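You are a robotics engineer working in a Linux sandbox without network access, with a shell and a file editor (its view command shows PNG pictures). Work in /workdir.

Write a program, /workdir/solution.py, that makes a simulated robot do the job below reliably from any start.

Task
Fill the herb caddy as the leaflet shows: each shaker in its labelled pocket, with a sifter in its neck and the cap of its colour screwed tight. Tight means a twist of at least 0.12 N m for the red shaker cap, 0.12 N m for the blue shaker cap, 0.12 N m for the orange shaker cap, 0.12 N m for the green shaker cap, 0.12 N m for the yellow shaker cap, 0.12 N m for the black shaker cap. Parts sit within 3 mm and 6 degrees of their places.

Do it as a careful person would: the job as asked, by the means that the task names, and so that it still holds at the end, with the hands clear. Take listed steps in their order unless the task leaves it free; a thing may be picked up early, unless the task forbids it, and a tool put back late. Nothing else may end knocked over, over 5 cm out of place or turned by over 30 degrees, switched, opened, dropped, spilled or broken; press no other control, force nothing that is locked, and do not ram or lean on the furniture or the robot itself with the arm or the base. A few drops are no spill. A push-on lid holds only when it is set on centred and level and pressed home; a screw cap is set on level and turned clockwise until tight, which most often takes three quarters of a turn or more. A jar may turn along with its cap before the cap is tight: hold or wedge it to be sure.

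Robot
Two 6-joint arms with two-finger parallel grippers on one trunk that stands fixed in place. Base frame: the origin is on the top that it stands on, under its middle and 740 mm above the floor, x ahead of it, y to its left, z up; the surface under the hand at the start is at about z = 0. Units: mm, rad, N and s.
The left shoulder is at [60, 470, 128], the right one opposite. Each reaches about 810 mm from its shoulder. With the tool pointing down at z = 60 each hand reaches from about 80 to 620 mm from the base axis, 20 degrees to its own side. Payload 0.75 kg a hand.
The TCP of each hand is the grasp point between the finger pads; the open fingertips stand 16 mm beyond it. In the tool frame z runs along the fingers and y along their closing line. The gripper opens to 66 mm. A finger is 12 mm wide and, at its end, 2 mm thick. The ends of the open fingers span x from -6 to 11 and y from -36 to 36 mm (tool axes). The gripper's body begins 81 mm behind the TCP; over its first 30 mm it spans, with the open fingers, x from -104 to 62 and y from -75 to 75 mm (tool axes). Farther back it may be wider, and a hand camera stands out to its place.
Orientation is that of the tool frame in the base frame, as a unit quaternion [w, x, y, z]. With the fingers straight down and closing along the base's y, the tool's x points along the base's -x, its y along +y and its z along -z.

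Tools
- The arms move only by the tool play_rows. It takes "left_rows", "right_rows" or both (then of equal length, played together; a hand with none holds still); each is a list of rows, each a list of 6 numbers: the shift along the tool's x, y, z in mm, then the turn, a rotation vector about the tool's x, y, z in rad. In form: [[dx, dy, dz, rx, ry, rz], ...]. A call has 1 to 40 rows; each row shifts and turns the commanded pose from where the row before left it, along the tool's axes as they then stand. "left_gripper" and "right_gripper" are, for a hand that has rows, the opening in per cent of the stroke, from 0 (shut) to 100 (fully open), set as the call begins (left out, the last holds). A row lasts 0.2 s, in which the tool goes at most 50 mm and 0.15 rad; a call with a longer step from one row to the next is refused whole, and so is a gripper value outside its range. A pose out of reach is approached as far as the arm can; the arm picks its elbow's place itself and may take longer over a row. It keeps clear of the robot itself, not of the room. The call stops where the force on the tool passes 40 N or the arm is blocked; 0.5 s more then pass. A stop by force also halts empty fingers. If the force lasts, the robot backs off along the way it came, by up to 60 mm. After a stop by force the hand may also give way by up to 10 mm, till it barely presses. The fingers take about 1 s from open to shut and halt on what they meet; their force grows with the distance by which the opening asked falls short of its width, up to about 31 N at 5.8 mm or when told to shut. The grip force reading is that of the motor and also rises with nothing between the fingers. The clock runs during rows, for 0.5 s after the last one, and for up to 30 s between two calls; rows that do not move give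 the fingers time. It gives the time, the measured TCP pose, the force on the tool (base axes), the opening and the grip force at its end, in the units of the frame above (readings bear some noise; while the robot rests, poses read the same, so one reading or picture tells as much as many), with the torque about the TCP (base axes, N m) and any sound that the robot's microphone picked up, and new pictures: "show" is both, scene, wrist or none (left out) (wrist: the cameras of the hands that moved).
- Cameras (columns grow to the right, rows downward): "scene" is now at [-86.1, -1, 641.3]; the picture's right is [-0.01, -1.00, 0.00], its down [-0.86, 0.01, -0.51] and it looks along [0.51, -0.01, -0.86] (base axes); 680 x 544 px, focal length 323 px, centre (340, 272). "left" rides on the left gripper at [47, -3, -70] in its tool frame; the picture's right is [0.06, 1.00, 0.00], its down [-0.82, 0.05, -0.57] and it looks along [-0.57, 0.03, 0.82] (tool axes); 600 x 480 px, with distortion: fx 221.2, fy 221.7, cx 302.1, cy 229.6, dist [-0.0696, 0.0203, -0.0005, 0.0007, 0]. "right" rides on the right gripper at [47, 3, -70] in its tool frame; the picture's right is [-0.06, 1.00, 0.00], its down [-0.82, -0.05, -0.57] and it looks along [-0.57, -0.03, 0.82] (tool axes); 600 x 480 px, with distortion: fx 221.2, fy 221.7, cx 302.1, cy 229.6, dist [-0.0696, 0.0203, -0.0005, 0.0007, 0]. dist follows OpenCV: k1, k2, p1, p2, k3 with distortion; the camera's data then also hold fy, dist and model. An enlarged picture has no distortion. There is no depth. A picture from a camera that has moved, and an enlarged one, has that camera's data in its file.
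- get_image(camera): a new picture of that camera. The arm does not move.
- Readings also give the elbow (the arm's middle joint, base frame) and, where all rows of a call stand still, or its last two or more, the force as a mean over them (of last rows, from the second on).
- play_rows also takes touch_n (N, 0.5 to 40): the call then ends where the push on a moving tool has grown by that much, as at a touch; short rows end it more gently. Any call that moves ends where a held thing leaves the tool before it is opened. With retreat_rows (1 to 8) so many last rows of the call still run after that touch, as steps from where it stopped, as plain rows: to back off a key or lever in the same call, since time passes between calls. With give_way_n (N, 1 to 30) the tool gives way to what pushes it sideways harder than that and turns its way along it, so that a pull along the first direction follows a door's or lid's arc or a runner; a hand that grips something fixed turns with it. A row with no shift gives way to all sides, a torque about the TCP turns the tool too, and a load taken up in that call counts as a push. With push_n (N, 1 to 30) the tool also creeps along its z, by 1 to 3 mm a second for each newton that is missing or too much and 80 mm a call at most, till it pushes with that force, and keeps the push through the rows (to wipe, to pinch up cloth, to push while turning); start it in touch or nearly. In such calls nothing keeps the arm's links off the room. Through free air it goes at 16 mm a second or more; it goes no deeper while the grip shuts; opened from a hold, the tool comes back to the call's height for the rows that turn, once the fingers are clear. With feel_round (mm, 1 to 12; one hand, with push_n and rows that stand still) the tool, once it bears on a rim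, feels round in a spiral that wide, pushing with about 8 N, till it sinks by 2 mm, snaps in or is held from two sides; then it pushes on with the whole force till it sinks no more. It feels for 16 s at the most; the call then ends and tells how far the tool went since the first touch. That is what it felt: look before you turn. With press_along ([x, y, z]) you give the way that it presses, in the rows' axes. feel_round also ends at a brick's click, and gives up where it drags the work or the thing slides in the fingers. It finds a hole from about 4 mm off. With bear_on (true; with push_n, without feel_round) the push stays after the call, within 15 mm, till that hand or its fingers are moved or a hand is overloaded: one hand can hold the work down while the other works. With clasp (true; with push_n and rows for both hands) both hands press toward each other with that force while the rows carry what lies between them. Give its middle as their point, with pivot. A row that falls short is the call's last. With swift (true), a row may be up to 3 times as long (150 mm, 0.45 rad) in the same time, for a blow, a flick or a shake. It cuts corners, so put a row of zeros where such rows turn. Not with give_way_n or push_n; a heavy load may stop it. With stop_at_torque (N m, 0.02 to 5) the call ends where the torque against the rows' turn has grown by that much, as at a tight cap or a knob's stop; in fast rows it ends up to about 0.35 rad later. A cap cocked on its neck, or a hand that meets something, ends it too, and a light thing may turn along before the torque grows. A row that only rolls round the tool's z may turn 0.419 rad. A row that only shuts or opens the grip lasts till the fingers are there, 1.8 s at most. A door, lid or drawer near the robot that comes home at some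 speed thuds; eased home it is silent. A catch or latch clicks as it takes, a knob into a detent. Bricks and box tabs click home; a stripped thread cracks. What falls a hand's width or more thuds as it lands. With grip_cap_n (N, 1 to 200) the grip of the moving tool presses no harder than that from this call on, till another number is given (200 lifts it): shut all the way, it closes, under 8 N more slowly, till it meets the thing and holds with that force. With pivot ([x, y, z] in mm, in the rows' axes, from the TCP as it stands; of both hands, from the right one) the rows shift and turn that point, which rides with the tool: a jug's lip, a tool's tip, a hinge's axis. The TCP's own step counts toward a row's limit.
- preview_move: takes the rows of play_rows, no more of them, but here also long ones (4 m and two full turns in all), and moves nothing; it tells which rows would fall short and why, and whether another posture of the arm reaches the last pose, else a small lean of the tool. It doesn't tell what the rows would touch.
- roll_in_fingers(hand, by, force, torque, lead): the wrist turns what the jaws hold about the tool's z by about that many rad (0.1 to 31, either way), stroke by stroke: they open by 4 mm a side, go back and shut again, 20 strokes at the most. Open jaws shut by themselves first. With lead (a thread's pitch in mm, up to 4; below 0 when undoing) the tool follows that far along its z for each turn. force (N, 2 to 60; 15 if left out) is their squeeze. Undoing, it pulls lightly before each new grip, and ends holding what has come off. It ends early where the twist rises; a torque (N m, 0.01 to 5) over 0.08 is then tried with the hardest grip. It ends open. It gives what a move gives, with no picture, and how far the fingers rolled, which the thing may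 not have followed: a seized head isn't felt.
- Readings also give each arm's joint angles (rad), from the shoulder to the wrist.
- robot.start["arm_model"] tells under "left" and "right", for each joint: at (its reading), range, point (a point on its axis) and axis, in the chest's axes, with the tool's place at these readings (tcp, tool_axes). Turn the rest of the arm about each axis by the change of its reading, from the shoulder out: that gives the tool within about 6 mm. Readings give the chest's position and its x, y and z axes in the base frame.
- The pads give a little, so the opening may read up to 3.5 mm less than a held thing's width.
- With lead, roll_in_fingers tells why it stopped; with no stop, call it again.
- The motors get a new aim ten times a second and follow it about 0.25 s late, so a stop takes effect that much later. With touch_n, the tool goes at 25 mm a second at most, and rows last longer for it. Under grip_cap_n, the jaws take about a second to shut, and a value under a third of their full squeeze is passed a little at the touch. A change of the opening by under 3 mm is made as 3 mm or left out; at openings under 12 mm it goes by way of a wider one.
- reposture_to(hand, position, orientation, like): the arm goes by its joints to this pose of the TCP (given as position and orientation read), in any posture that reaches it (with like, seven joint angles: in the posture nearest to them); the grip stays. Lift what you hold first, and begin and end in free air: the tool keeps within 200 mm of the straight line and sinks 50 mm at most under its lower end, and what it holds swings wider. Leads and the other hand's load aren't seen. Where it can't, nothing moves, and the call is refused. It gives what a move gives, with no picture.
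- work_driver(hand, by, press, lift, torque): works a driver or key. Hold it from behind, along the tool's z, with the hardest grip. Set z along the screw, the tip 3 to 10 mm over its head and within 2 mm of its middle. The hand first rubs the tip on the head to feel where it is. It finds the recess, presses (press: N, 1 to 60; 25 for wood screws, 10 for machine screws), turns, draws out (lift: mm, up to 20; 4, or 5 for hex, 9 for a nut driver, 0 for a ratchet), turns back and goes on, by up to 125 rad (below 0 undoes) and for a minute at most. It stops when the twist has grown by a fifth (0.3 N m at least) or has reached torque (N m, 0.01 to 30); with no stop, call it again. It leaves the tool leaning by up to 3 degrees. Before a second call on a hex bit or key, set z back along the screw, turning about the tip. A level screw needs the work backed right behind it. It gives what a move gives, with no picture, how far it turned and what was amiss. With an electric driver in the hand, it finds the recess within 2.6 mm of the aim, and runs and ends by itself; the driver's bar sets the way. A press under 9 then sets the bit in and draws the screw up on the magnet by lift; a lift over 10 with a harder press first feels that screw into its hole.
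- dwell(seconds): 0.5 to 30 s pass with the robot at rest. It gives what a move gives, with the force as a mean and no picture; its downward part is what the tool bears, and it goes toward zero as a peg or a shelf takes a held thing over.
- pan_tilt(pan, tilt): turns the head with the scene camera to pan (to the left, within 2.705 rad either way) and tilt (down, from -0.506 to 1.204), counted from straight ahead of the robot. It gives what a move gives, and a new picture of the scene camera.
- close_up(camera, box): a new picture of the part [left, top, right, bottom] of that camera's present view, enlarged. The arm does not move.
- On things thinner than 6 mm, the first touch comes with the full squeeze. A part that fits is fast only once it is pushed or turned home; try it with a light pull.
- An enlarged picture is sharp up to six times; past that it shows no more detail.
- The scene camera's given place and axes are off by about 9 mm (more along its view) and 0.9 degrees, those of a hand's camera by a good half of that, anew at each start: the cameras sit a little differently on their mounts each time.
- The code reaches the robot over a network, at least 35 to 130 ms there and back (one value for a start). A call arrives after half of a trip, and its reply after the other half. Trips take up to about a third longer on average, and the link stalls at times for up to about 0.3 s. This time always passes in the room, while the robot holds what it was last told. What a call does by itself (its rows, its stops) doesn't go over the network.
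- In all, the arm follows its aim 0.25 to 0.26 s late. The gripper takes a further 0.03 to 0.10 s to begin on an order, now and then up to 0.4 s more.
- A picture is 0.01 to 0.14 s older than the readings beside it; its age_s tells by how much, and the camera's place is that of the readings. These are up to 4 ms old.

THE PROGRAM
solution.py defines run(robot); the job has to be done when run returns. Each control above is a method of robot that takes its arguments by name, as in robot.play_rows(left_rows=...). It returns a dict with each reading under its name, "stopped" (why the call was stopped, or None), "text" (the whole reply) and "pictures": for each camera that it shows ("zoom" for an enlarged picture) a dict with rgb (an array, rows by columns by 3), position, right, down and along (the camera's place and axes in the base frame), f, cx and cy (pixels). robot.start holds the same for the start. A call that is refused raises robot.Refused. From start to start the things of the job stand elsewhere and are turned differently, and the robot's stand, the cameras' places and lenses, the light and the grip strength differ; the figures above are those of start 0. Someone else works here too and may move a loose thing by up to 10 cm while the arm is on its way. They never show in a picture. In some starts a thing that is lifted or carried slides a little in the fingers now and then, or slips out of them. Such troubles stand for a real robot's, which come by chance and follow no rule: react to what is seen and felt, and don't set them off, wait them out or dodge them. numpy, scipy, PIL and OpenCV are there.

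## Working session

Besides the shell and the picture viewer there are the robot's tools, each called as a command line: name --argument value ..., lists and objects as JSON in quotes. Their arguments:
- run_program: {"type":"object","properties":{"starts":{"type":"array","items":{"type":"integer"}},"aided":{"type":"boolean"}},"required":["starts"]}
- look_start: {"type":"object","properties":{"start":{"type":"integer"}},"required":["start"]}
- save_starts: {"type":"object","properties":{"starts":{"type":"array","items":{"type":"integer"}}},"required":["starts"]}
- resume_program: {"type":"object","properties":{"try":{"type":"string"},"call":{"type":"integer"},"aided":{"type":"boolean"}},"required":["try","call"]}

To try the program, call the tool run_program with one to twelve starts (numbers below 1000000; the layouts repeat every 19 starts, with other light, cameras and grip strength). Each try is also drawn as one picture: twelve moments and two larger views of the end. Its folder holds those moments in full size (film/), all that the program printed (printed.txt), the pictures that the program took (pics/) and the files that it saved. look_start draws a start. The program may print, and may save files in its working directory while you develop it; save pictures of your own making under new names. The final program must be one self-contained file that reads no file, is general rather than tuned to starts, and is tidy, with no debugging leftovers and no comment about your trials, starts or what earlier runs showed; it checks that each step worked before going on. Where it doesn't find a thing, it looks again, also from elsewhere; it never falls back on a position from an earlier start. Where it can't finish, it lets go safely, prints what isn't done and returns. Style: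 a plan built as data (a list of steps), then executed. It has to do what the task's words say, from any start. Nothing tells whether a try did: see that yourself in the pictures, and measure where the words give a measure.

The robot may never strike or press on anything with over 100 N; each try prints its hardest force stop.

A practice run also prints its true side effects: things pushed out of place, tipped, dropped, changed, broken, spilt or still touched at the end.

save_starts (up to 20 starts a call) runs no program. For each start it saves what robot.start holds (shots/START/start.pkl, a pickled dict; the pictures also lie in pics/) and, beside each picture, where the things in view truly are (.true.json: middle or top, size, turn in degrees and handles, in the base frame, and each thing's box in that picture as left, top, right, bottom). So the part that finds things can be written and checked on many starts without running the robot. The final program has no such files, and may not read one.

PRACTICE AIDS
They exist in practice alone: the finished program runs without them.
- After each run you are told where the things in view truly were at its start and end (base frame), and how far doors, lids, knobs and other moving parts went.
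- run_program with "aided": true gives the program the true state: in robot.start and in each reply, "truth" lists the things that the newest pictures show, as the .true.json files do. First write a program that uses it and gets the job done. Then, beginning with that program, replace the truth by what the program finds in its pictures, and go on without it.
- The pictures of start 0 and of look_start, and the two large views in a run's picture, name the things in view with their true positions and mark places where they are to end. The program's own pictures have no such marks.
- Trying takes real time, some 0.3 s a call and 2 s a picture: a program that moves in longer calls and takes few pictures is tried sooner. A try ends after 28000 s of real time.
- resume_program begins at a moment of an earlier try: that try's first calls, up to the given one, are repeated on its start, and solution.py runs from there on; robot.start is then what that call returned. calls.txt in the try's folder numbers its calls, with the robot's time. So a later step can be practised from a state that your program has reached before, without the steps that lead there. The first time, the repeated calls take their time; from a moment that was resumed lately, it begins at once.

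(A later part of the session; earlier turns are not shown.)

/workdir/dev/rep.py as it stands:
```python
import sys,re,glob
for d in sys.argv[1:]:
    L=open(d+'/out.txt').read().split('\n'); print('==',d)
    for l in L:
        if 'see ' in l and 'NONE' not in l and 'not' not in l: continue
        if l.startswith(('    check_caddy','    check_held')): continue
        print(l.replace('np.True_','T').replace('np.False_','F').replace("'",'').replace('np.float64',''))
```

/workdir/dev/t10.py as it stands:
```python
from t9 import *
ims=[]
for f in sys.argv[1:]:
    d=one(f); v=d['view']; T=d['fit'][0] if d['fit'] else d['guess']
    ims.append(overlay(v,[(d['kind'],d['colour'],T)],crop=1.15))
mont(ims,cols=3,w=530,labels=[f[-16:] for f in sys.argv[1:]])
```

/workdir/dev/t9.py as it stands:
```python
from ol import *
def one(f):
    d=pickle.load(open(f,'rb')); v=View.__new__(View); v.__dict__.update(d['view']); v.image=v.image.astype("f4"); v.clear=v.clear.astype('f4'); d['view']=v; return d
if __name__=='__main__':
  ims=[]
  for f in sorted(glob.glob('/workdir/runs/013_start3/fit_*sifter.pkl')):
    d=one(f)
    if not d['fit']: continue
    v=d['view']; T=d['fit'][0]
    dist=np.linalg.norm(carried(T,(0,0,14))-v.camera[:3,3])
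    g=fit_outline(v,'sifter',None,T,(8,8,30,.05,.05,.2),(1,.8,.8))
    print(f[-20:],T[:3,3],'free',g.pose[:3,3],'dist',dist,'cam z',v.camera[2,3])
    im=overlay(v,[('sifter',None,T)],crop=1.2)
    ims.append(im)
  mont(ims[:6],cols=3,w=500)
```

```bash
cd /workdir; python3 dev/rep.py runs/021_start3 runs/021_start6 | cut -c1-150
```

```text
== runs/021_start3
STEP 0 find the caddy and its parts call 0 t 0 real 0
  caddy [354.6 -94.7   0. ] y158.1 t0.0 loose 18
STEP 1 calibrate the right arm call 10 t 7.8 real 13
STEP 2 calibrate the left arm call 26 t 41.5 real 38
STEP 3 stand the orange shaker in its pocket call 43 t 77.3 real 66
    pick (right, shaker, orange, [ 447.3 -437.1    3.6] y5.9 t0.2, 41.2) #43-51
    lower (T, , [ 0.8  2.  -1.3  0.2  0.2], r419) #56-59
    confirm [ 0.3  0.3 -0.4] y-90.2 t0.1 #62-64
STEP 4 stand the red shaker in its pocket call 64 t 109.0 real 97
    pick (right, shaker, red, [ 453.2 -294.2    2. ] y-6.5 t0.2, 41.2) #64-71
    lower (T, , [ 0.4  1.8 -0.5  0.2 -0.2], r434) #76-82
    confirm [-0.2 -1.   0.7] y89.8 t0.1 #85-87
STEP 5 stand the green shaker in its pocket call 87 t 138.1 real 129
    pick (left, shaker, green, [454.5 219.8   2.7] y3.4 t0.2, 41.2) #87-95
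    set_down [170.5  -5.6   0. ] y0.0 t0.0 #95-103
    pick (right, shaker, green, [170.5  -5.6   0. ] y0.0 t0.0, 41.2) #103-111
    !! 112 stopped in row 6 (right hand): the held thing left the tool; the commanded pose is now the measured one []
stand the green shaker in its pocket: the right arm was stopped: stopped in row 6 (right hand): the held thing left the tool; the commanded pose is no
    search  #129-150
stand the green shaker in its pocket: no shaker is to be found
    search  #165-186
stand the green shaker in its pocket: no shaker is to be found
    search  #201-222
stand the green shaker in its pocket: no shaker is to be found
    search  #237-258
stand the green shaker in its pocket: no shaker is to be found
FAILED stand the green shaker in its pocket

== runs/021_start6
STEP 0 find the caddy and its parts call 0 t 0 real 0
  caddy [355.6 -22.6   0. ] y178.2 t0.0 loose 18
STEP 1 calibrate the right arm call 10 t 9.3 real 14
STEP 2 calibrate the left arm call 26 t 44.1 real 41
STEP 3 stand the orange shaker in its pocket call 43 t 79.8 real 68
    best_slide (array([-21., -36.,   0.]), (594.966637558222), (553.6116538899814)) #43-43
    pick (right, shaker, orange, [ 461.2 -360.     3.5] y10.5 t0.2, 41.2) #55-62
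    lower (T, , [-1.   2.5 -0.3  0.4  0. ], r406) #67-71
    confirm [-1.  -0.1  0.4] y-90.1 t0.1 #74-76
STEP 4 stand the red shaker in its pocket call 76 t 131.3 real 117
    pick (right, shaker, red, [ 456.5 -216.9    1.3] y88.0 t0.1, 41.2) #76-83
    !! 98 stopped in row 3 (right hand): it sank and bears again, or is held from two sides; the commanded pose is now the measured one []
    lower (T, FELT, [ 0.8 -0.2  0.   0.2  0.6], r444) #88-98
    confirm [-0.5 -0.2  0.2] y-179.8 t0.2 #101-103
STEP 5 stand the green shaker in its pocket call 103 t 169.8 real 160
    pick (left, shaker, green, [436.8 263.6   2.6] y8.1 t0.1, 41.2) #103-113
    set_down [155.4  74.9   0. ] y-0.2 t0.0 #113-121
    pick (right, shaker, green, [155.4  74.9   0. ] y-0.2 t0.0, 41.2) #121-131
    !! 146 stopped in row 3 (right hand): it sank and bears again, or is held from two sides; the commanded pose is now the measured one []
    lower (T, FELT, [ 0.6  0.9 -0.3  0.4 -0.8], r491) #136-146
    confirm [-0.6 -0.  -0.4] y89.3 t0.2 #149-151
STEP 6 stand the blue shaker in its pocket call 151 t 242.8 real 230
    pick (left, shaker, blue, [441.8 191.9   2.6] y12.4 t0.1, 41.2) #151-162
    !! 178 stopped in row 3 (left hand): it sank and bears again, or is held from two sides; the commanded pose is now the measured one []
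    lower (T, FELT, [ 0.1  0.2  0.2 -0.4  0.3], r537) #168-178
    confirm [-0.2 -0.5 -0.4] y89.5 t0.2 #181-183
STEP 7 stand the black shaker in its pocket call 183 t 293.9 real 276
    pick (right, shaker, black, [ 458.8 -288.7    2.6] y7.1 t0.1, 41.2) #183-193
    lower (T, , [ 0.7  1.2  0.6  0.4 -0.4], r514) #198-207
    confirm [-0.3 -0.9 -0.3] y89.4 t0.1 #210-212
STEP 8 stand the yellow shaker in its pocket call 212 t 335.8 real 313
    pick (left, shaker, yellow, [432.4 335.9   1.9] y-1.4 t0.1, 41.2) #212-220
    set_down [154.4  74.4   0. ] y-0.5 t0.0 #220-228
    pick (right, shaker, yellow, [154.4  74.4   0. ] y-0.5 t0.0, 41.2) #228-236
    lower (T, , [-0.   0.4 -1.6 -0.1 -0.2], r555) #241-246
    confirm [ 0.6 -0.7 -0.2] y90.0 t0.2 #249-251
STEP 9 put a sifter in the orange shaker call 251 t 395.1 real 366
    pick (right, sifter, None, [ 310.  -223.8    2.2] y32.6 t0.0, 33.8) #251-260
      see sifter None w8 NONE #264
put a sifter in the orange shaker: the sifter is not seen in the fingers
    lower (T, , [ 1.6  0.6  2.1  0.  -0.3], r407) #277-282
    confirm [-1.2 -0.3 69. ] y-58.3 t1.2 #285-287
STEP 10 put a sifter in the red shaker call 287 t 440.4 real 418
    pick (right, sifter, None, [ 313.6 -296.     2. ] y32.5 t0.0, 33.8) #287-294
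    lower (T, , [1.5 1.4 1.2 1.2 0.4], r445) #298-309
    confirm [-1.1 -0.3 67.8] y32.3 t1.1 #312-314
STEP 11 put a sifter in the green shaker call 314 t 477.6 real 462
    pick (right, sifter, None, [ 296.2 -355.     2.2] y40.7 t0.0, 34.0) #314-321
    lower (T, , [ 0.5  0.7  1.6 -0.  -0.3], r492) #325-336
    confirm [-0.  -0.5 68.6] y-178.8 t2.9 #339-341
STEP 12 put a sifter in the blue shaker call 341 t 508.4 real 495
    pick (left, sifter, None, [296.7 182.    2.2] y33.9 t0.0, 33.8) #341-350
    lower (T, , [ 0.3 -0.2 -0.8 -0.8 -0.1], r537) #354-365
    confirm [-0.4 -0.6 68.2] y91.8 t0.7 #368-370
STEP 13 put a sifter in the black shaker call 370 t 542.4 real 532
    pick (left, sifter, None, [291.8 253.9   2.1] y34.0 t0.0, 33.8) #370-377
    set_down [154.2  73.6   0. ] y16.4 t0.0 #377-385
    pick (right, sifter, None, [154.2  73.6   0. ] y16.4 t0.0, 34.0) #385-394
    lower (T, FELT, [ 3.4  5.8  0.6  1.8 -0.8], r515) #398-409
      see sifter black w3 NONE #414
put a sifter in the black shaker: the sifter is not where it was
    confirm [-0.  -0.9 67.5] y154.3 t0.8 #428-430
STEP 14 put a sifter in the yellow shaker call 430 t 634.2 real 661
      see sifter None w20 NONE #432
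put a sifter in the yellow shaker: the sifter is not where it was
      see sifter None w20 NONE #445
put a sifter in the yellow shaker: the sifter is not where it was
      see sifter None w20 NONE #458
put a sifter in the yellow shaker: the sifter is not where it was
      see sifter None w20 NONE #471
put a sifter in the yellow shaker: the sifter is not where it was
      see sifter None w20 NONE #484
put a sifter in the yellow shaker: the sifter is not where it was
FAILED put a sifter in the yellow shaker
```

```bash
cd /workdir; grep -E '^(10[5-9]|11[0-5]) ' runs/021_start3/moves.txt | cut -c1-200; echo; grep -E '^(9[2-8]|39[89]|40[0-9]) ' runs/021_start6/moves.txt | cut -c1-170; ls runs/021_start3/pics | grep -v json | tr '\n' ' ' | cut -c1-1500; ls runs/021_start6/*.pkl | grep fit | xargs -n1 basename | tr '\n' ' '; sed -i 's/v.image=v.image.astype(.f4.)/v.image=v.image.astype("f4")/' dev/t9.py; R=runs/021_start6; python3 dev/t10.py $R/fit_0264_sifter.pkl $R/fit_0414_sifter.pkl $R/fit_0432_sifter.pkl
```

```text
105 173.1 play right 18 {'right_gripper': 90.9090909090909} [164.1, 8.0, 131.6] q7 -0.225 F [-1.5, -10.2, -2.5] Mz 0.01 op 60.4 0.1  
107 174.2 play right 2 {'right_gripper': 90.9090909090909} [168.4, 10.1, 99.0] q7 -0.218 F [-0.4, -0.1, 2.9] Mz -0.03 op 60.4 0.1  
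109 176.1 play right 6 {} [168.1, 10.2, 61.4] q7 -0.229 F [0.3, 1.0, 2.8] Mz 0.04 op 60.4 0.0  
110 177.7 play right 1 {'right_gripper': 0.0} [167.9, 9.6, 59.5] q7 -0.227 F [-0.3, -3.0, 1.0] Mz -0.01 op 41.2 32.6  
111 178.9 play right 3 {} [167.7, 8.3, 70.7] q7 -0.227 F [-0.3, 2.6, -5.9] Mz 0.0 op 41.2 32.8  
112 181.2 play right 24 {} [184.6, 3.0, 175.9] q7 -0.15 F [1.5, 6.7, 3.0] Mz -0.03 op 0.0 23.3 stopped in row 6 (right hand): the held thing left the tool; the commanded pose is now the measured one 
113 182.2 play right 2 {} [184.6, 3.0, 175.8] q7 -0.15 F [1.3, 5.9, 1.8] Mz 0.06 op 0.0 23.7  
114 183.3 play right 1 {'right_gripper': 19.696969696969695} [184.1, 2.0, 175.8] q7 -0.15 F [-0.3, -2.8, -2.2] Mz -0.03 op 12.8 0.0  
115 184.3 play right 2 {} [184.1, 2.0, 175.8] q7 -0.15 F [0.6, 3.7, 1.3] Mz 0.0 op 12.8 0.0  

92 153.1 play right 2 {} [330.0, -110.1, 96.5] q7 0.972 F [1.4, 2.4, -2.0] Mz 0.03 op 41.2 32.5  
93 154.1 play right 2 {} [329.9, -110.1, 96.5] q7 0.972 F [-1.1, -0.8, -2.5] Mz 0.02 op 41.2 32.3  
94 155.1 play right 2 {} [329.9, -110.7, 96.6] q7 0.969 F [-0.4, -0.3, -3.6] Mz -0.05 op 41.2 32.4  
95 156.0 play right 2 {} [329.9, -110.7, 96.7] q7 0.969 F [-0.9, -2.0, -3.3] Mz -0.02 op 41.2 32.9  
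96 157.0 play right 2 {} [330.4, -110.2, 96.9] q7 0.981 F [-0.3, -1.6, -1.7] Mz -0.01 op 41.2 32.8  
97 158.8 play right 6 {} [331.4, -108.4, 89.0] q7 0.972 F [-0.3, 1.0, 12.7] Mz -0.06 op 41.2 32.6  
98 166.2 play right 3 {'push_n': 10, 'feel_round': 4} [330.7, -110.5, 70.2] q7 0.965 F [-1.9, -2.7, 0.3] Mz 0.05 op 41.2 32.8 stopped in row 3 (right hand): it sank and b
399 587.9 play right 5 {} [330.5, -28.1, 113.0] q7 -0.257 F [-1.6, -1.5, 1.2] Mz 0.01 op 34.0 32.5  
400 588.8 play right 2 {} [330.1, -28.1, 113.1] q7 -0.264 F [0.9, 1.9, -3.6] Mz 0.01 op 34.0 33.5  
401 589.8 play right 2 {} [331.9, -28.1, 114.4] q7 -0.257 F [1.7, 1.5, -4.1] Mz 0.05 op 34.0 33.0  
402 590.8 play right 2 {} [331.2, -26.5, 116.3] q7 -0.257 F [-4.3, -5.7, -2.7] Mz -0.02 op 34.0 32.6  
403 591.8 play right 2 {} [331.7, -26.6, 115.4] q7 -0.257 F [-5.7, -10.3, -2.8] Mz -0.01 op 34.0 32.7  
404 592.7 play right 2 {} [331.9, -26.5, 118.4] q7 -0.257 F [-2.6, -5.2, -2.9] Mz -0.02 op 34.0 33.1  
405 593.7 play right 2 {} [332.2, -25.9, 117.9] q7 -0.257 F [-5.6, -8.8, -1.2] Mz 0.01 op 34.0 33.0  
406 594.7 play right 2 {} [332.9, -25.6, 116.7] q7 -0.257 F [-6.3, -9.8, -1.8] Mz 0.01 op 34.0 32.8  
407 596.5 play right 6 {} [332.7, -24.8, 109.7] q7 -0.257 F [6.4, 10.9, 2.5] Mz -0.01 op 34.0 32.8  
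408 613.9 play right 3 {'push_n': 10, 'feel_round': 4} [334.7, -21.1, 105.6] q7 -0.274 F [-8.3, -8.6, 11.7] Mz 0.02 op 34.0 32.8  
000_left.png 000_right.png 000_scene.png 008_scene.png 009_zoom.png 010_zoom.png 011_zoom.png 014_right.png 016_right.png 019_right.png 021_right.png 024_right.png 026_right.png 029_right.png 031_right.png 035_left.png 038_left.png 040_left.png 043_left.png 046_left.png 048_left.png 051_left.png 053_left.png 057_right.png 060_zoom.png 066_right.png 068_right.png 069_zoom.png 077_right.png 078_zoom.png 081_right.png 083_zoom.png 089_right.png 091_right.png 092_zoom.png 103_right.png 104_zoom.png 108_left.png 110_zoom.png 117_zoom.png 127_right.png 129_zoom.png 145_scene.png 146_zoom.png 147_zoom.png 148_zoom.png 149_scene.png 150_zoom.png 151_zoom.png 152_zoom.png 154_right.png 156_right.png 159_right.png 161_right.png 163_right.png 166_left.png 169_left.png 171_left.png 173_left.png 175_left.png 184_scene.png 185_zoom.png 186_zoom.png 187_zoom.png 188_scene.png 189_zoom.png 190_zoom.png 191_zoom.png 193_right.png 195_right.png 197_right.png 200_right.png 202_right.png 205_left.png 207_left.png 209_left.png 212_left.png 214_left.png 222_scene.png 223_zoom.png 224_zoom.png 225_zoom.png 226_scene.png 227_zoom.png 228_zoom.png 229_zoom.png 231_right.png 233_right.png 235_right.png 237_right.png 240_right.png 243_left.png 245_left.png 247_left.png 249_left.png 251_left.png 260_scene.png 261_zoom.png 262_zoom.png 263_zoom.png 264_scene.png 265_zoom.png 266_zoom.png 267_zoom.png 269_right.png 271_right.png 273_right.png 275_right.png 277_right.png 281_left.png 283_left.png 285_left.
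fit_0067_shaker.pkl fit_0088_shaker.pkl fit_0156_shaker.pkl fit_0198_shaker.pkl fit_0241_shaker.pkl fit_0264_sifter.pkl fit_0277_sifter.pkl fit_0298_sifter.pkl fit_0324_shaker.pkl fit_0353_shaker.pkl fit_0398_sifter.pkl fit_0414_sifter.pkl fit_0432_sifter.pkl fit_0445_sifter.pkl fit_0458_sifter.pkl fit_0471_sifter.pkl fit_0484_sifter.pkl 
```

View /workdir/pics/m.png

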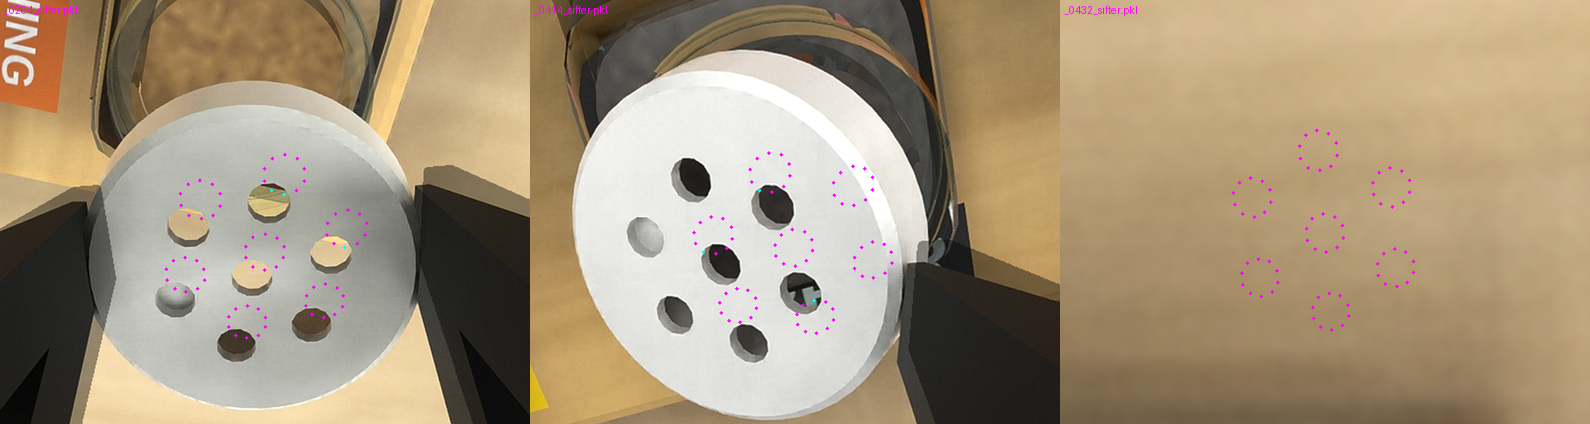

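```bash
cd /workdir && wc -l src/*.py dev/*.py && cat src/p1_geometry.py src/p2_vision.py
```

```text
   137 src/p1_geometry.py
   429 src/p2_vision.py
   316 src/p3_arm.py
   224 src/p4_bench.py
   131 src/p5_work.py
   292 src/p6_job.py
    25 dev/a1.py
    22 dev/a2.py
    18 dev/a3.py
    26 dev/a4.py
    10 dev/a5.py
    22 dev/a6.py
    21 dev/a7.py
    26 dev/a8.py
    46 dev/e1.py
    16 dev/e2.py
    35 dev/e3.py
    18 dev/e4.py
    29 dev/e5.py
    31 dev/e6.py
    12 dev/e7.py
     5 dev/e8.py
     2 dev/full.py
    79 dev/head.py
    14 dev/mont.py
    28 dev/ol.py
     7 dev/rep.py
     9 dev/sub.py
    14 dev/t1.py
     6 dev/t10.py
     8 dev/t11.py
    21 dev/t12.py
    10 dev/t2.py
    11 dev/t3.py
    20 dev/t4.py
    15 dev/t5.py
    41 dev/t6.py
    22 dev/t7.py
    11 dev/t8.py
    15 dev/t9.py
    68 dev/v0.py
    61 dev/x0.py
  2353 total
"""Fills the herb caddy as its leaflet shows: shakers, then sifters, then caps.

Lengths are in mm and angles in rad.  A pose is a 4 x 4 matrix.  The world frame is the
base frame as the scene camera sees it; both arms are calibrated to it on the caddy's labels.
"""
import copy
from collections import namedtuple

import cv2
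import numpy as np
from scipy.optimize import least_squares
from scipy.spatial.transform import Rotation

# ------------------------------------------------------------------ the things

# The leaflet's view from above: each pocket's middle in the caddy's frame.
POCKETS = {"green": (-76, 48), "red": (0, 48), "orange": (76, 48),
           "yellow": (-76, -34), "black": (0, -34), "blue": (76, -34)}
CADDY_HALF, CADDY_TOP, POCKET_FLOOR = np.array([120.0, 85.0]), 34.0, 12.0
LABEL_HALF, LABEL_SHIFT = np.array([28.0, 8.0]), np.array([0.0, -38.0])
SHAKER_HALF, SHAKER_TOP, SHAKER_CORNER, BAND = 21.15, 74.0, 7.2, (26.4, 52.4)
HERB_HALF, HERB_CORNER, HERB_TOP = 18.6, 7.5, 55.4
SIFTER_RADIUS, SIFTER_TOP = 18.0, 14.0
HOLE_RADIUS, HOLE_RING = 2.0, 8.43
CAP_RADIUS, CAP_TOP, CAP_BEVEL = 21.8, 22.4, 1.5
# How high a sifter's foot stands in its shaker; a cap meets the thread at the same height.
NECK = 68.0


class Trouble(Exception):
    """A step cannot be finished."""


# ------------------------------------------------------------------ geometry

UP = np.array([0.0, 0.0, 1.0])
DOWN = np.diag([-1.0, 1.0, -1.0])


def turn(vector):
    return Rotation.from_rotvec(vector).as_matrix()


def turn_of(rotation):
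    return Rotation.from_matrix(rotation).as_rotvec()


def pose(rotation=None, place=(0, 0, 0)):
    T = np.eye(4)
    if rotation is not None:
        T[:3, :3] = rotation
    T[:3, 3] = place
    return T


def inverse(T):
    return pose(T[:3, :3].T, -T[:3, :3].T @ T[:3, 3])


def carried(T, points):
    return np.asarray(points, float) @ T[:3, :3].T + T[:3, 3]


def nudge(step):
    """The pose given by a shift and a rotation vector."""
    return pose(turn(step[3:]), step[:3])


def nudge_of(T):
    return np.r_[T[:3, 3], turn_of(T[:3, :3])]


def shifted(T, by):
    return pose(None, by) @ T


def raised(T, z):
    """The same pose, at this height at least."""
    return shifted(T, max(z - T[2, 3], 0) * UP)


def way_between(T, target):
    """The shift and the turn, in world axes, that lead from one pose to another."""
    return np.r_[target[:3, 3] - T[:3, 3], turn_of(target[:3, :3] @ T[:3, :3].T)]


def standing(place, yaw=0.0):
    """The pose of an upright thing whose foot is at this place."""
    return pose(turn(yaw * UP), place)


def pointing_down(place, yaw):
    """A vertical tool pose; its camera looks along the heading yaw."""
    return pose(turn(yaw * UP) @ DOWN, place)


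def yaw_of(T):
    """The heading of a thing, or of a tool that points down."""
    return float(np.arctan2(-T[0, 1], T[1, 1]))


def tilt_of(T):
    return float(np.arccos(np.clip(abs(T[2, 2]), 0, 1)))


def wrapped(angle, period=2 * np.pi):
    return (angle + period / 2) % period - period / 2


def heading(angle):
    """Level unit vectors for one angle or for many."""
    angle = np.asarray(angle, float)
    return np.stack([np.cos(angle), np.sin(angle), 0 * angle], -1)


def bearing(vector):
    return float(np.arctan2(vector[1], vector[0]))


def apart(a, b):
    """The level distance between places."""
    return np.linalg.norm(np.asarray(a)[..., :2] - np.asarray(b)[..., :2], axis=-1)


def at_height(flat, z):
    flat = np.asarray(flat, float)[..., :2]
    return np.concatenate([flat, np.full(flat.shape[:-1] + (1,), z)], -1)


def grid(xs, ys):
    return np.stack(np.meshgrid(xs, ys, indexing="ij"), -1).astype(float)


def ramp(value, low, high):
    return np.clip((value - low) / (high - low), 0, 1)


# ------------------------------------------------------------------ pictures

TABLE_RGB = np.array([200.0, 175.0, 135.0])
# hue, its tolerance, least saturation
TINTS = {"red": (0, 10, 0.42), "orange": (25, 7, 0.58), "yellow": (51, 7, 0.55),
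         "green": (128, 26, 0.25), "blue": (218, 16, 0.42)}


def hsv_of(rgb):
    flat = np.ascontiguousarray(rgb, np.float32).reshape(1, -1, 3) / 255
    return np.moveaxis(cv2.cvtColor(flat, cv2.COLOR_RGB2HSV).reshape(np.shape(rgb)), -1, 0)


def likeness(kind, rgb):
    """How much each colour is of a kind, from 0 to 1."""
    if kind == "any":
        return np.ones(np.shape(rgb)[:-1])
    if kind.startswith("not "):
        return 1 - likeness(kind[4:], rgb)
    hue, saturation, value = hsv_of(rgb)

    def near(middle, tolerance):
        return ramp(-np.abs(wrapped(hue - middle, 360)), -1.6 * tolerance, -0.8 * tolerance)

    if kind == "black":
        return ramp(-value, -0.5, -0.4) * ramp(-saturation * value, -0.13, -0.09)
    if kind == "white":
        return ramp(-saturation, -0.25, -0.15) * ramp(value, 0.45, 0.6)
    if kind == "wood":
        return (near(38, 11) * ramp(saturation, 0.13, 0.2) * ramp(-saturation, -0.72, -0.62)
                * ramp(value, 0.25, 0.35))
    middle, tolerance, least = TINTS[kind]
    return near(middle, tolerance) * ramp(saturation, least - 0.05, least + 0.08) * ramp(value, 0.1, 0.16)


def meeting(inner, outer, within, beyond):
    """How well the colours on the two sides of an edge are of the kinds expected there."""
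    if inner in ("dark", "bright"):
        rise = np.log((beyond.mean(-1) + 8) / (within.mean(-1) + 8))
        return ramp(rise if inner == "dark" else -rise, 0.05, 0.3)
    return likeness(inner, within) * likeness(outer, beyond)


def balance_of(rgb):
    """The gains that give the wood in a picture its standard colour; None if little wood shows."""
    some = rgb[::4, ::4].astype(np.float32)
    hue, saturation, value = hsv_of(some)
    wood = (hue > 20) & (hue < 70) & (saturation > 0.1) & (saturation < 0.55) & (value > 0.3)
    return TABLE_RGB / np.median(some[wood], 0) if wood.mean() > 0.06 else None


def camera_pose(picture):
    u, _, v = np.linalg.svd(np.array([picture["right"], picture["down"], picture["along"]], float).T)
    return pose(u @ v, picture["position"])


class View:
    """A colour-balanced picture, its camera's pose, and a mask of what is known to be in the way."""

    def __init__(self, picture, camera, gains):
        self.image = np.asarray(picture["rgb"], np.float32) * np.asarray(gains, np.float32)
        self.focal = np.array([picture["f"], picture.get("fy", picture["f"])], float)
        self.centre = np.array([picture["cx"], picture["cy"]], float) - 0.5
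        self.distortion = picture.get("dist")
        self.camera = camera
        self.size = np.array(self.image.shape[1::-1])
        self.clear = np.ones(self.image.shape[:2], np.float32)
        self.maps = {}

    def pixels_of(self, local):
        """Pixels of points given in the camera's frame."""
        flat = local[..., :2] / np.maximum(local[..., 2:], 1.0)
        if self.distortion is not None:
            k1, k2, p1, p2, k3 = self.distortion
            x, y = np.moveaxis(np.clip(flat, -4, 4), -1, 0)
            r2 = np.minimum(x * x + y * y, 4.5)
            k = 1 + r2 * (k1 + r2 * (k2 + r2 * k3))
            flat = np.stack([x * k + 2 * p1 * x * y + p2 * (r2 + 2 * x * x),
                             y * k + p1 * (r2 + 2 * y * y) + 2 * p2 * x * y], -1)
        return np.clip(flat * self.focal + self.centre, -20000, 20000)

    def pixels(self, points):
        return self.pixels_of(carried(inverse(self.camera), points))

    def sample(self, pixels, image=None):
        image = self.image if image is None else image
        flat = pixels.reshape(-1, 2).astype(np.float32)
        rows = np.vstack([flat, np.zeros((512 - len(flat) % 512, 2), np.float32)]).reshape(-1, 512, 2)
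        values = cv2.remap(image, rows, None, cv2.INTER_LINEAR, borderMode=cv2.BORDER_CONSTANT)
        return values.reshape((-1,) + image.shape[2:])[:len(flat)].reshape(pixels.shape[:-1] + image.shape[2:])

    def share(self, kind, points):
        """How much the picture shows this kind of colour at each point."""
        if kind not in self.maps:
            self.maps[kind] = likeness(kind, cv2.GaussianBlur(self.image, (0, 0), 0.7)).astype(np.float32)
        pixels = self.pixels(points)
        return self.sample(pixels, self.maps[kind]) * self.sample(pixels, self.clear)

    def shows(self, points):
        return self.sample(self.pixels(points), self.clear) > 0.99

    def without(self, bodies):
        """The same view with convex bodies, each given by points, masked."""
        view = copy.copy(self)
        view.clear = self.clear.copy()
        for points in bodies:
            local = carried(inverse(self.camera), points)
            if local[:, 2].min() > 3:
                hull = cv2.convexHull(np.round(self.pixels_of(local)).astype(np.int32))
                cv2.fillConvexPoly(view.clear, hull, 0)
                cv2.polylines(view.clear, [hull], True, 0, 5)
        return view

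    def box_round(self, points):
        """The part of the picture that holds these points, as close_up takes it."""
        pixels = self.pixels(points).reshape(-1, 2)
        low, high = np.clip(pixels.min(0), 0, self.size - 20), np.clip(pixels.max(0), 20, self.size)
        return [int(low[0]), int(low[1]), int(np.ceil(high[0])), int(np.ceil(high[1]))]


# ------------------------------------------------------------------ outlines

# Points on an edge, its direction there, a direction to its outer side, the colours on both sides.
Edge = namedtuple("Edge", "points along out inner outer")


def circle(radius, z, count=40):
    out = heading(np.arange(count) * 2 * np.pi / count)
    return radius * out + z * UP, out


def rounded_square(half, corner, z):
    """Points round a square with round corners, and their outward normals."""
    straight = half - corner
    bend = heading(np.radians([15, 35, 55, 75]))
    side = np.array([[half, y, 0] for y in np.linspace(-straight, straight, 11)])
    points = np.vstack([side, [straight, straight, 0] + corner * bend])
    out = np.vstack([np.tile([1.0, 0, 0], (len(side), 1)), bend])
    quarters = [turn(k * np.pi / 2 * UP).T for k in range(4)]
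    return np.vstack([points @ q for q in quarters]) + z * UP, np.vstack([out @ q for q in quarters])


def facing(points, out, eye):
    """The cosine between a wall's normal and the way to the eye."""
    way = eye - points
    return np.sum(out * way, 1) / np.linalg.norm(way, axis=1)


def flanks(points, out, eye, heights, inner, outer):
    """The two upright edges along which a wall of this cross-section ends for the eye."""
    across = np.cross(UP, eye) / max(np.hypot(*eye[:2]), 1e-6)
    way = points[:, :2] - eye[:2]
    angle = np.arctan2(way @ across[:2], way @ -eye[:2] / max(np.hypot(*eye[:2]), 1e-6))
    if np.ptp(angle) > 2.2:
        return []
    ends = [angle.argmin(), angle.argmax()]
    return [Edge(at_height(points[i], 0) + np.outer(heights, UP), np.tile(UP, (len(heights), 1)),
                 np.tile(out[i], (len(heights), 1)), inner, outer) for i in ends]


def caddy_outline(eye, colour=None):
    edges = []
    for name, pocket in POCKETS.items():
        rim = ([(x, s * LABEL_HALF[1], 0, s) for s in (-1, 1) for x in np.linspace(-26, 26, 14)]
               + [(s * LABEL_HALF[0], y, s, 0) for s in (-1, 1) for y in np.linspace(-6, 6, 6)])
        rim = np.array(rim, float)
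        out = at_height(rim[:, 2:], 0)
        edges.append(Edge(at_height(rim[:, :2] + pocket + LABEL_SHIFT, CADDY_TOP),
                          np.cross(UP, out), out, name, "wood"))
    return edges


def shaker_outline(eye, colour):
    """The band's edges where it faces the eye, its rim where its dark inside shows, and the herbs' top."""
    sides = ("dark", "bright") if colour == "black" else (colour, "not " + colour)
    points, out = rounded_square(SHAKER_HALF, SHAKER_CORNER, 0)
    along = np.cross(UP, out)
    edges = flanks(points, out, eye, np.linspace(BAND[0] + 3, BAND[1] - 3, 8), *sides)
    for z, way in zip(BAND, (-UP, UP)):
        seen = facing(points + z * UP, out, eye) > 0.1
        edges.append(Edge(points[seen] + z * UP, along[seen], np.tile(way, (seen.sum(), 1)), *sides))
    seen = np.abs(facing(points + BAND[1] * UP, out, eye) + 0.14) < 0.14
    edges.append(Edge(points[seen] + BAND[1] * UP, along[seen], out[seen], "dark", "bright"))
    points, out = rounded_square(HERB_HALF, HERB_CORNER, HERB_TOP)
    seen = facing(points, out, eye) > -0.25
    return edges + [Edge(points[seen], along[seen], out[seen], "bright", "dark")]


def sifter_outline(eye, colour=None):
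    points, out = circle(HOLE_RADIUS, SIFTER_TOP, 10)
    holes = np.vstack([np.zeros(3), circle(HOLE_RING, 0, 6)[0]])
    out = np.tile(out, (len(holes), 1))
    return [Edge((holes[:, None] + points).reshape(-1, 3), np.cross(UP, out), out, "dark", "bright")]


def cap_outline(eye, colour):
    """The cap's silhouette, and the lower edge of its bevel where the wall faces the eye."""
    foot, out = circle(CAP_RADIUS, 0, 72)
    edges = flanks(foot, out, eye, np.linspace(3, CAP_TOP - 4, 6), colour, "not " + colour)
    rim = foot + (CAP_TOP - CAP_BEVEL) * UP
    near = facing(rim, out, eye)
    rim += np.where(facing(rim, out + UP, eye)[:, None] < 0, CAP_BEVEL * (UP - out), 0)
    for points, seen, way, outer in ((foot, near > 0.05, out, "not " + colour), (rim, near < 0, out, "not " + colour),
                                     (rim - 0.25 * out, near > 0.08, out - UP, "any")):
        edges.append(Edge(points[seen], np.cross(UP, out[seen]), way[seen], colour, outer))
    return edges


Kind = namedtuple("Kind", "outline top width symmetry")
KINDS = {"caddy": Kind(caddy_outline, CADDY_TOP, 2 * CADDY_HALF[0], 2 * np.pi),
         "shaker": Kind(shaker_outline, SHAKER_TOP, 2 * SHAKER_HALF, np.pi / 2),
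         "sifter": Kind(sifter_outline, SIFTER_TOP, 2 * SIFTER_RADIUS, np.pi / 3),
         "cap": Kind(cap_outline, CAP_TOP, 2 * CAP_RADIUS, None)}


def body_of(kind):
    """Points that span a thing, in its own frame."""
    if kind == "caddy":
        return np.vstack([at_height(grid([-1, 1], [-1, 1]).reshape(-1, 2) * CADDY_HALF, z) for z in (0, CADDY_TOP)])
    if kind == "shaker":
        return np.vstack([rounded_square(SHAKER_HALF, SHAKER_CORNER, z)[0] for z in (0, 64)]
                         + [circle(18, SHAKER_TOP, 16)[0]])
    return np.vstack([circle(KINDS[kind].width / 2, z, 24)[0] for z in (0, KINDS[kind].top)])


# ------------------------------------------------------------------ fitting an outline

# seen: the share of the edge points in view that were found; count: how many that is;
# firmness: the information that the picture gave on a nudge of the pose.
Fit = namedtuple("Fit", "pose seen count firmness")


def trace(view, T, edge, reach):
    """Looks across an edge, `reach` mm to each side, for where its two colours meet."""
    points = carried(T, edge.points)
    here = view.pixels(points)
    along = view.pixels(points + 0.1 * edge.along @ T[:3, :3].T) - here
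    normal = along[:, ::-1] * [1, -1] / (np.linalg.norm(along, axis=1, keepdims=True) + 1e-9)
    normal *= np.sign(np.sum(normal * (view.pixels(points + 0.1 * edge.out @ T[:3, :3].T) - here), 1))[:, None]
    scale = view.focal[0] / max(np.mean(carried(inverse(view.camera), points)[:, 2]), 20.0)
    span = max(reach * scale, 1.5)
    step = max(0.5, span / 24)
    side = int(np.ceil(max(1.5, 0.45 * scale) / step))
    half = int(np.ceil(span / step))
    offsets = step * np.arange(-half - side - 2, half + side + 3)
    across = here[:, None] + offsets[None, :, None] * normal[:, None]
    colours, clear = view.sample(across), view.sample(across, view.clear) > 0.99
    change = np.linalg.norm(np.gradient(colours, axis=1), axis=2)
    at = np.arange(side + 2, len(offsets) - side - 2)
    merit = (meeting(edge.inner, edge.outer, colours[:, at - side], colours[:, at + side])
             * clear[:, at - side] * clear[:, at + side]
             * (change[:, at] >= change[:, at - 1]) * (change[:, at] >= change[:, at + 1]))
    jump = np.linalg.norm(colours[:, at + side] - colours[:, at - side], axis=2)
    score = merit * np.minimum(jump, 50) * (1 - 0.5 * (offsets[at] / (span + step)) ** 2)
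    best, rows = score.argmax(1), np.arange(len(points))
    peak = at[best][:, None] + np.arange(-2, 3)
    weight = change[rows[:, None], peak] ** 2 + 1e-6
    offset = np.sum(weight * offsets[peak], 1) / weight.sum(1)
    found = (merit[rows, best] > 0.25) & (jump[rows, best] > 10)
    middle = len(offsets) // 2
    visible = clear[:, middle - side] & clear[:, middle + side]
    return here + offset[:, None] * normal, normal, found, visible, np.full(len(points), scale)


def fit_outline(view, kind, colour, guess, doubt, reaches):
    """Fits a thing's pose to its edges, looking for them ever nearer to where they are expected.

    doubt gives how far the pose may lie from the guess, as a nudge in the thing's own frame.
    """
    T, prior = guess, np.diag(1 / np.asarray(doubt, float) ** 2)
    for reach in reaches:
        edges = KINDS[kind].outline(carried(inverse(T), view.camera[:3, 3]), colour)
        traces = [(edge.points,) + trace(view, T, edge, reach) for edge in edges if len(edge.points)]
        points, target, normal, found, visible, scale = (np.concatenate(part) for part in zip(*traces))
        if found.sum() < 8:
            return Fit(guess, 0.0, 0, np.zeros((6, 6)))

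        def misses(at):
            return np.sum((target - view.pixels(carried(at, points))) * normal, 1)

        for _ in range(3):
            miss = misses(T)
            steps = np.diag([0.02] * 3 + [0.0004] * 3)
            slope = np.stack([(miss - misses(T @ nudge(step))) / step.sum() for step in steps], 1)
            noise = np.maximum(0.4, 0.12 * scale)
            spread = max(1.0, 1.2 * np.median(np.abs(miss / noise)[found]))
            weight = found / (1 + (miss / noise / spread / 2.5) ** 2) ** 2 / (noise * spread) ** 2
            weight *= min(1.0, 40 / found.sum())
            firmness = slope.T @ (slope * weight[:, None])
            pull = prior @ nudge_of(inverse(guess) @ T)
            T = T @ nudge(np.linalg.solve(firmness + prior, slope.T @ (weight * miss) - pull))
    good = found & (np.abs(misses(T)) < np.maximum(0.9, 0.45 * scale))
    return Fit(T, good.sum() / max(visible.sum(), good.sum(), 1), int(good.sum()), firmness)


# ------------------------------------------------------------------ finding things

def peaks(score, places, least, spacing, most):
    """The indices of the best scores that lie at least `spacing` apart."""
    order = np.argsort(-score, axis=None)[:4000]
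    order = order[score.ravel()[order] > least]
    flat, chosen = places.reshape(-1, places.shape[-1]), []
    while len(order) and len(chosen) < most:
        chosen.append(order[0])
        order = order[np.hypot(*(flat[order, :2] - flat[order[0], :2]).T) > spacing]
    return chosen


def spot_caddy(view, colour, low, high, foot):
    """Rough poses of the caddy: where labels of the right colours lie in bare wood."""
    cell, border = 2, 70
    places = grid(np.arange(low[0] - cell * border, high[0] + cell * border, cell),
                  np.arange(low[1] - cell * border, high[1] + cell * border, cell))
    maps = {kind: cv2.blur(view.share(kind, at_height(places, foot + CADDY_TOP)), (3, 3)) for kind in (*POCKETS, "wood")}
    inner = places[border:-border, border:-border]

    def layer(kind, offset):
        i, j = border + np.round(offset / cell).astype(int)
        return maps[kind][i:i + inner.shape[0], j:j + inner.shape[1]]

    yaws = np.radians(np.arange(0, 360, 4))
    scores = []
    for yaw in yaws:
        rotation, score = turn(yaw * UP)[:2, :2], 0
        for name, pocket in POCKETS.items():
            for x in (-22, 0, 22):
                middle = pocket + LABEL_SHIFT + [x, 0]
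                ink = sum(layer(name, rotation @ (middle + [0, y])) for y in (-5, 5))
                wood = np.minimum(*(layer("wood", rotation @ (middle + [0, y])) for y in (-11, 11)))
                score = score + ink * (0.2 + wood)
        scores.append(score)
    best, score = np.argmax(scores, 0), np.max(scores, 0)
    return [standing(at_height(inner.reshape(-1, 2)[i], foot), yaws[best.ravel()[i]])
            for i in peaks(score, inner, max(2.0, 0.6 * score.max()), 30, 3)]


def spot_shaker(view, colour, low, high, foot):
    """Rough poses of a shaker: where its band shows on the faces that are turned to the camera."""
    places = at_height(grid(np.arange(low[0], high[0], 3), np.arange(low[1], high[1], 3)).reshape(-1, 2), foot)
    way = view.camera[:3, 3] - places
    front = places + SHAKER_HALF * heading(np.arctan2(way[:, 1], way[:, 0]))
    places = places[sum(view.share(colour, front + z * UP) for z in (BAND[0] + 4, BAND[1] - 4)) > 1]
    if not len(places):
        return []
    yaws = np.radians(np.arange(0, 90, 10))
    points, out = (part[::2] for part in rounded_square(SHAKER_HALF, SHAKER_CORNER, 0))
    herbs = 0.5 if colour == "black" else -1
    layers = ((BAND[0] - 4, herbs), (BAND[0] + 3, 1), (BAND[1] - 3, 1), (BAND[1] + 5, herbs))
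    scores = []
    for yaw in yaws:
        ring, normal = (part @ turn(yaw * UP).T for part in (points, out))
        wall = places[:, None] + ring
        way = view.camera[:3, 3] - wall - np.mean(BAND) * UP
        slant = np.sum(way * normal, 2) / np.linalg.norm(way, axis=2)
        front, behind = ramp(slant, 0.05, 0.4), slant < 0.1
        band = sum(weight * view.share(colour, wall + z * UP) for z, weight in layers)
        beyond = 1 - view.share("not " + colour, wall + 4 * normal + BAND[1] * UP)
        scores.append(np.sum(band * front, 1) / (front.sum(1) + 1) / (2 + max(2 * herbs, 0))
                      - np.sum(beyond * behind, 1) / (behind.sum(1) + 1))
    best, score = np.argmax(scores, 0), np.max(scores, 0)
    return [standing(places[i], yaws[best[i]]) for i in peaks(score, places, 0.2, 6, 8)]


def spot_sifter(view, colour, low, high, foot):
    """Rough poses of sifters: where the pattern of holes shows in white."""
    cell, half = 0.7, 17
    places = grid(np.arange(low[0] - 12, high[0] + 12, cell), np.arange(low[1] - 12, high[1] + 12, cell))
    points = at_height(places, foot + SIFTER_TOP)
    grey = cv2.GaussianBlur(view.sample(view.pixels(points)).mean(-1), (0, 0), 0.8)
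    patch = grid(*[cell * np.arange(-half, half + 1)] * 2)
    yaws = np.radians(np.arange(0, 60, 7.5))
    scores = []
    for yaw in yaws:
        holes = np.vstack([np.zeros(3), HOLE_RING * heading(yaw + np.arange(6) * np.pi / 3)])[:, :2]
        pattern = ramp(np.linalg.norm(patch[:, :, None] - holes, axis=3).min(2), 1.0, 3.2)
        scores.append(cv2.matchTemplate(grey, pattern.astype(np.float32), cv2.TM_CCOEFF_NORMED))
    inner = np.s_[half:-half, half:-half]
    white = cv2.blur(view.share("white", points), (2 * half, 2 * half))[inner]
    best, score = np.argmax(scores, 0), np.max(scores, 0) * ramp(white, 0.3, 0.55)
    return [standing(at_height(places[inner].reshape(-1, 2)[i], foot), yaws[best.ravel()[i]])
            for i in peaks(score, places[inner], 0.5, 25, 12)]


def spot_cap(view, colour, low, high, foot):
    """Rough poses of a cap: where a disc of its colour ends on the side away from the camera."""
    places = at_height(grid(np.arange(low[0], high[0], 2), np.arange(low[1], high[1], 2)).reshape(-1, 2), foot)
    places = places[view.share(colour, places + CAP_TOP * UP) > 0.5]
    if not len(places):
        return []
    disc = np.vstack([circle(18, CAP_TOP, 16)[0], circle(9, CAP_TOP, 6)[0]])
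    away = places - view.camera[:3, 3]
    beyond = 26 * heading(np.arctan2(away[:, 1], away[:, 0])[:, None] + np.radians(np.arange(-100, 101, 20)))
    score = (view.share(colour, places[:, None] + disc).mean(1)
             - view.share(colour, places[:, None] + beyond + CAP_TOP * UP).mean(1))
    return [standing(places[i]) for i in peaks(score, places, 0.5, 25, 4)]


SPOTTERS = {"caddy": spot_caddy, "shaker": spot_shaker, "sifter": spot_sifter, "cap": spot_cap}
LEAST_SEEN = {"caddy": 0.45, "shaker": 0.48, "sifter": 0.6, "cap": 0.45}


def find(view, kind, colour, low, high, doubt, foot=2.0, guess=None):
    """Fits of the things of this kind that stand between two corners, the clearest first.

    A guess is tried as well, and gives the height and the tilt that the fits are drawn to.
    """
    reaches = (1.5, 1.2, 1, 0.8) if kind == "sifter" else (5, 4, 3, 2, 1.2, 0.8)
    roughs = SPOTTERS[kind](view, colour, low, high, foot)
    if guess is not None:
        roughs = [guess] + [like(guess, rough, KINDS[kind].symmetry) for rough in roughs]
    fits = [fit_outline(view, kind, colour, rough, doubt, reaches) for rough in roughs]
    return sorted((fit for fit in fits if fit.seen >= LEAST_SEEN[kind] and fit.count >= 20), key=clarity, reverse=True)


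def clarity(fit):
    return fit.seen * np.sqrt(fit.count)


def like(guess, rough, symmetry):
    """The guess, moved to a rough place and turned to the nearest match of its heading."""
    twist = wrapped(yaw_of(rough) - yaw_of(guess), symmetry) if symmetry else 0.0
    return pose(guess[:3, :3] @ turn(twist * UP), at_height(rough[:3, 3], guess[2, 3]))


def find_near(view, kind, colour, guess, within, doubt):
    """The clearest fit of a thing that is thought to be within some mm of a pose, or None."""
    place = guess[:3, 3]
    fits = find(view, kind, colour, place[:2] - within, place[:2] + within, doubt, place[2], guess)
    return fits[0] if fits else None
```

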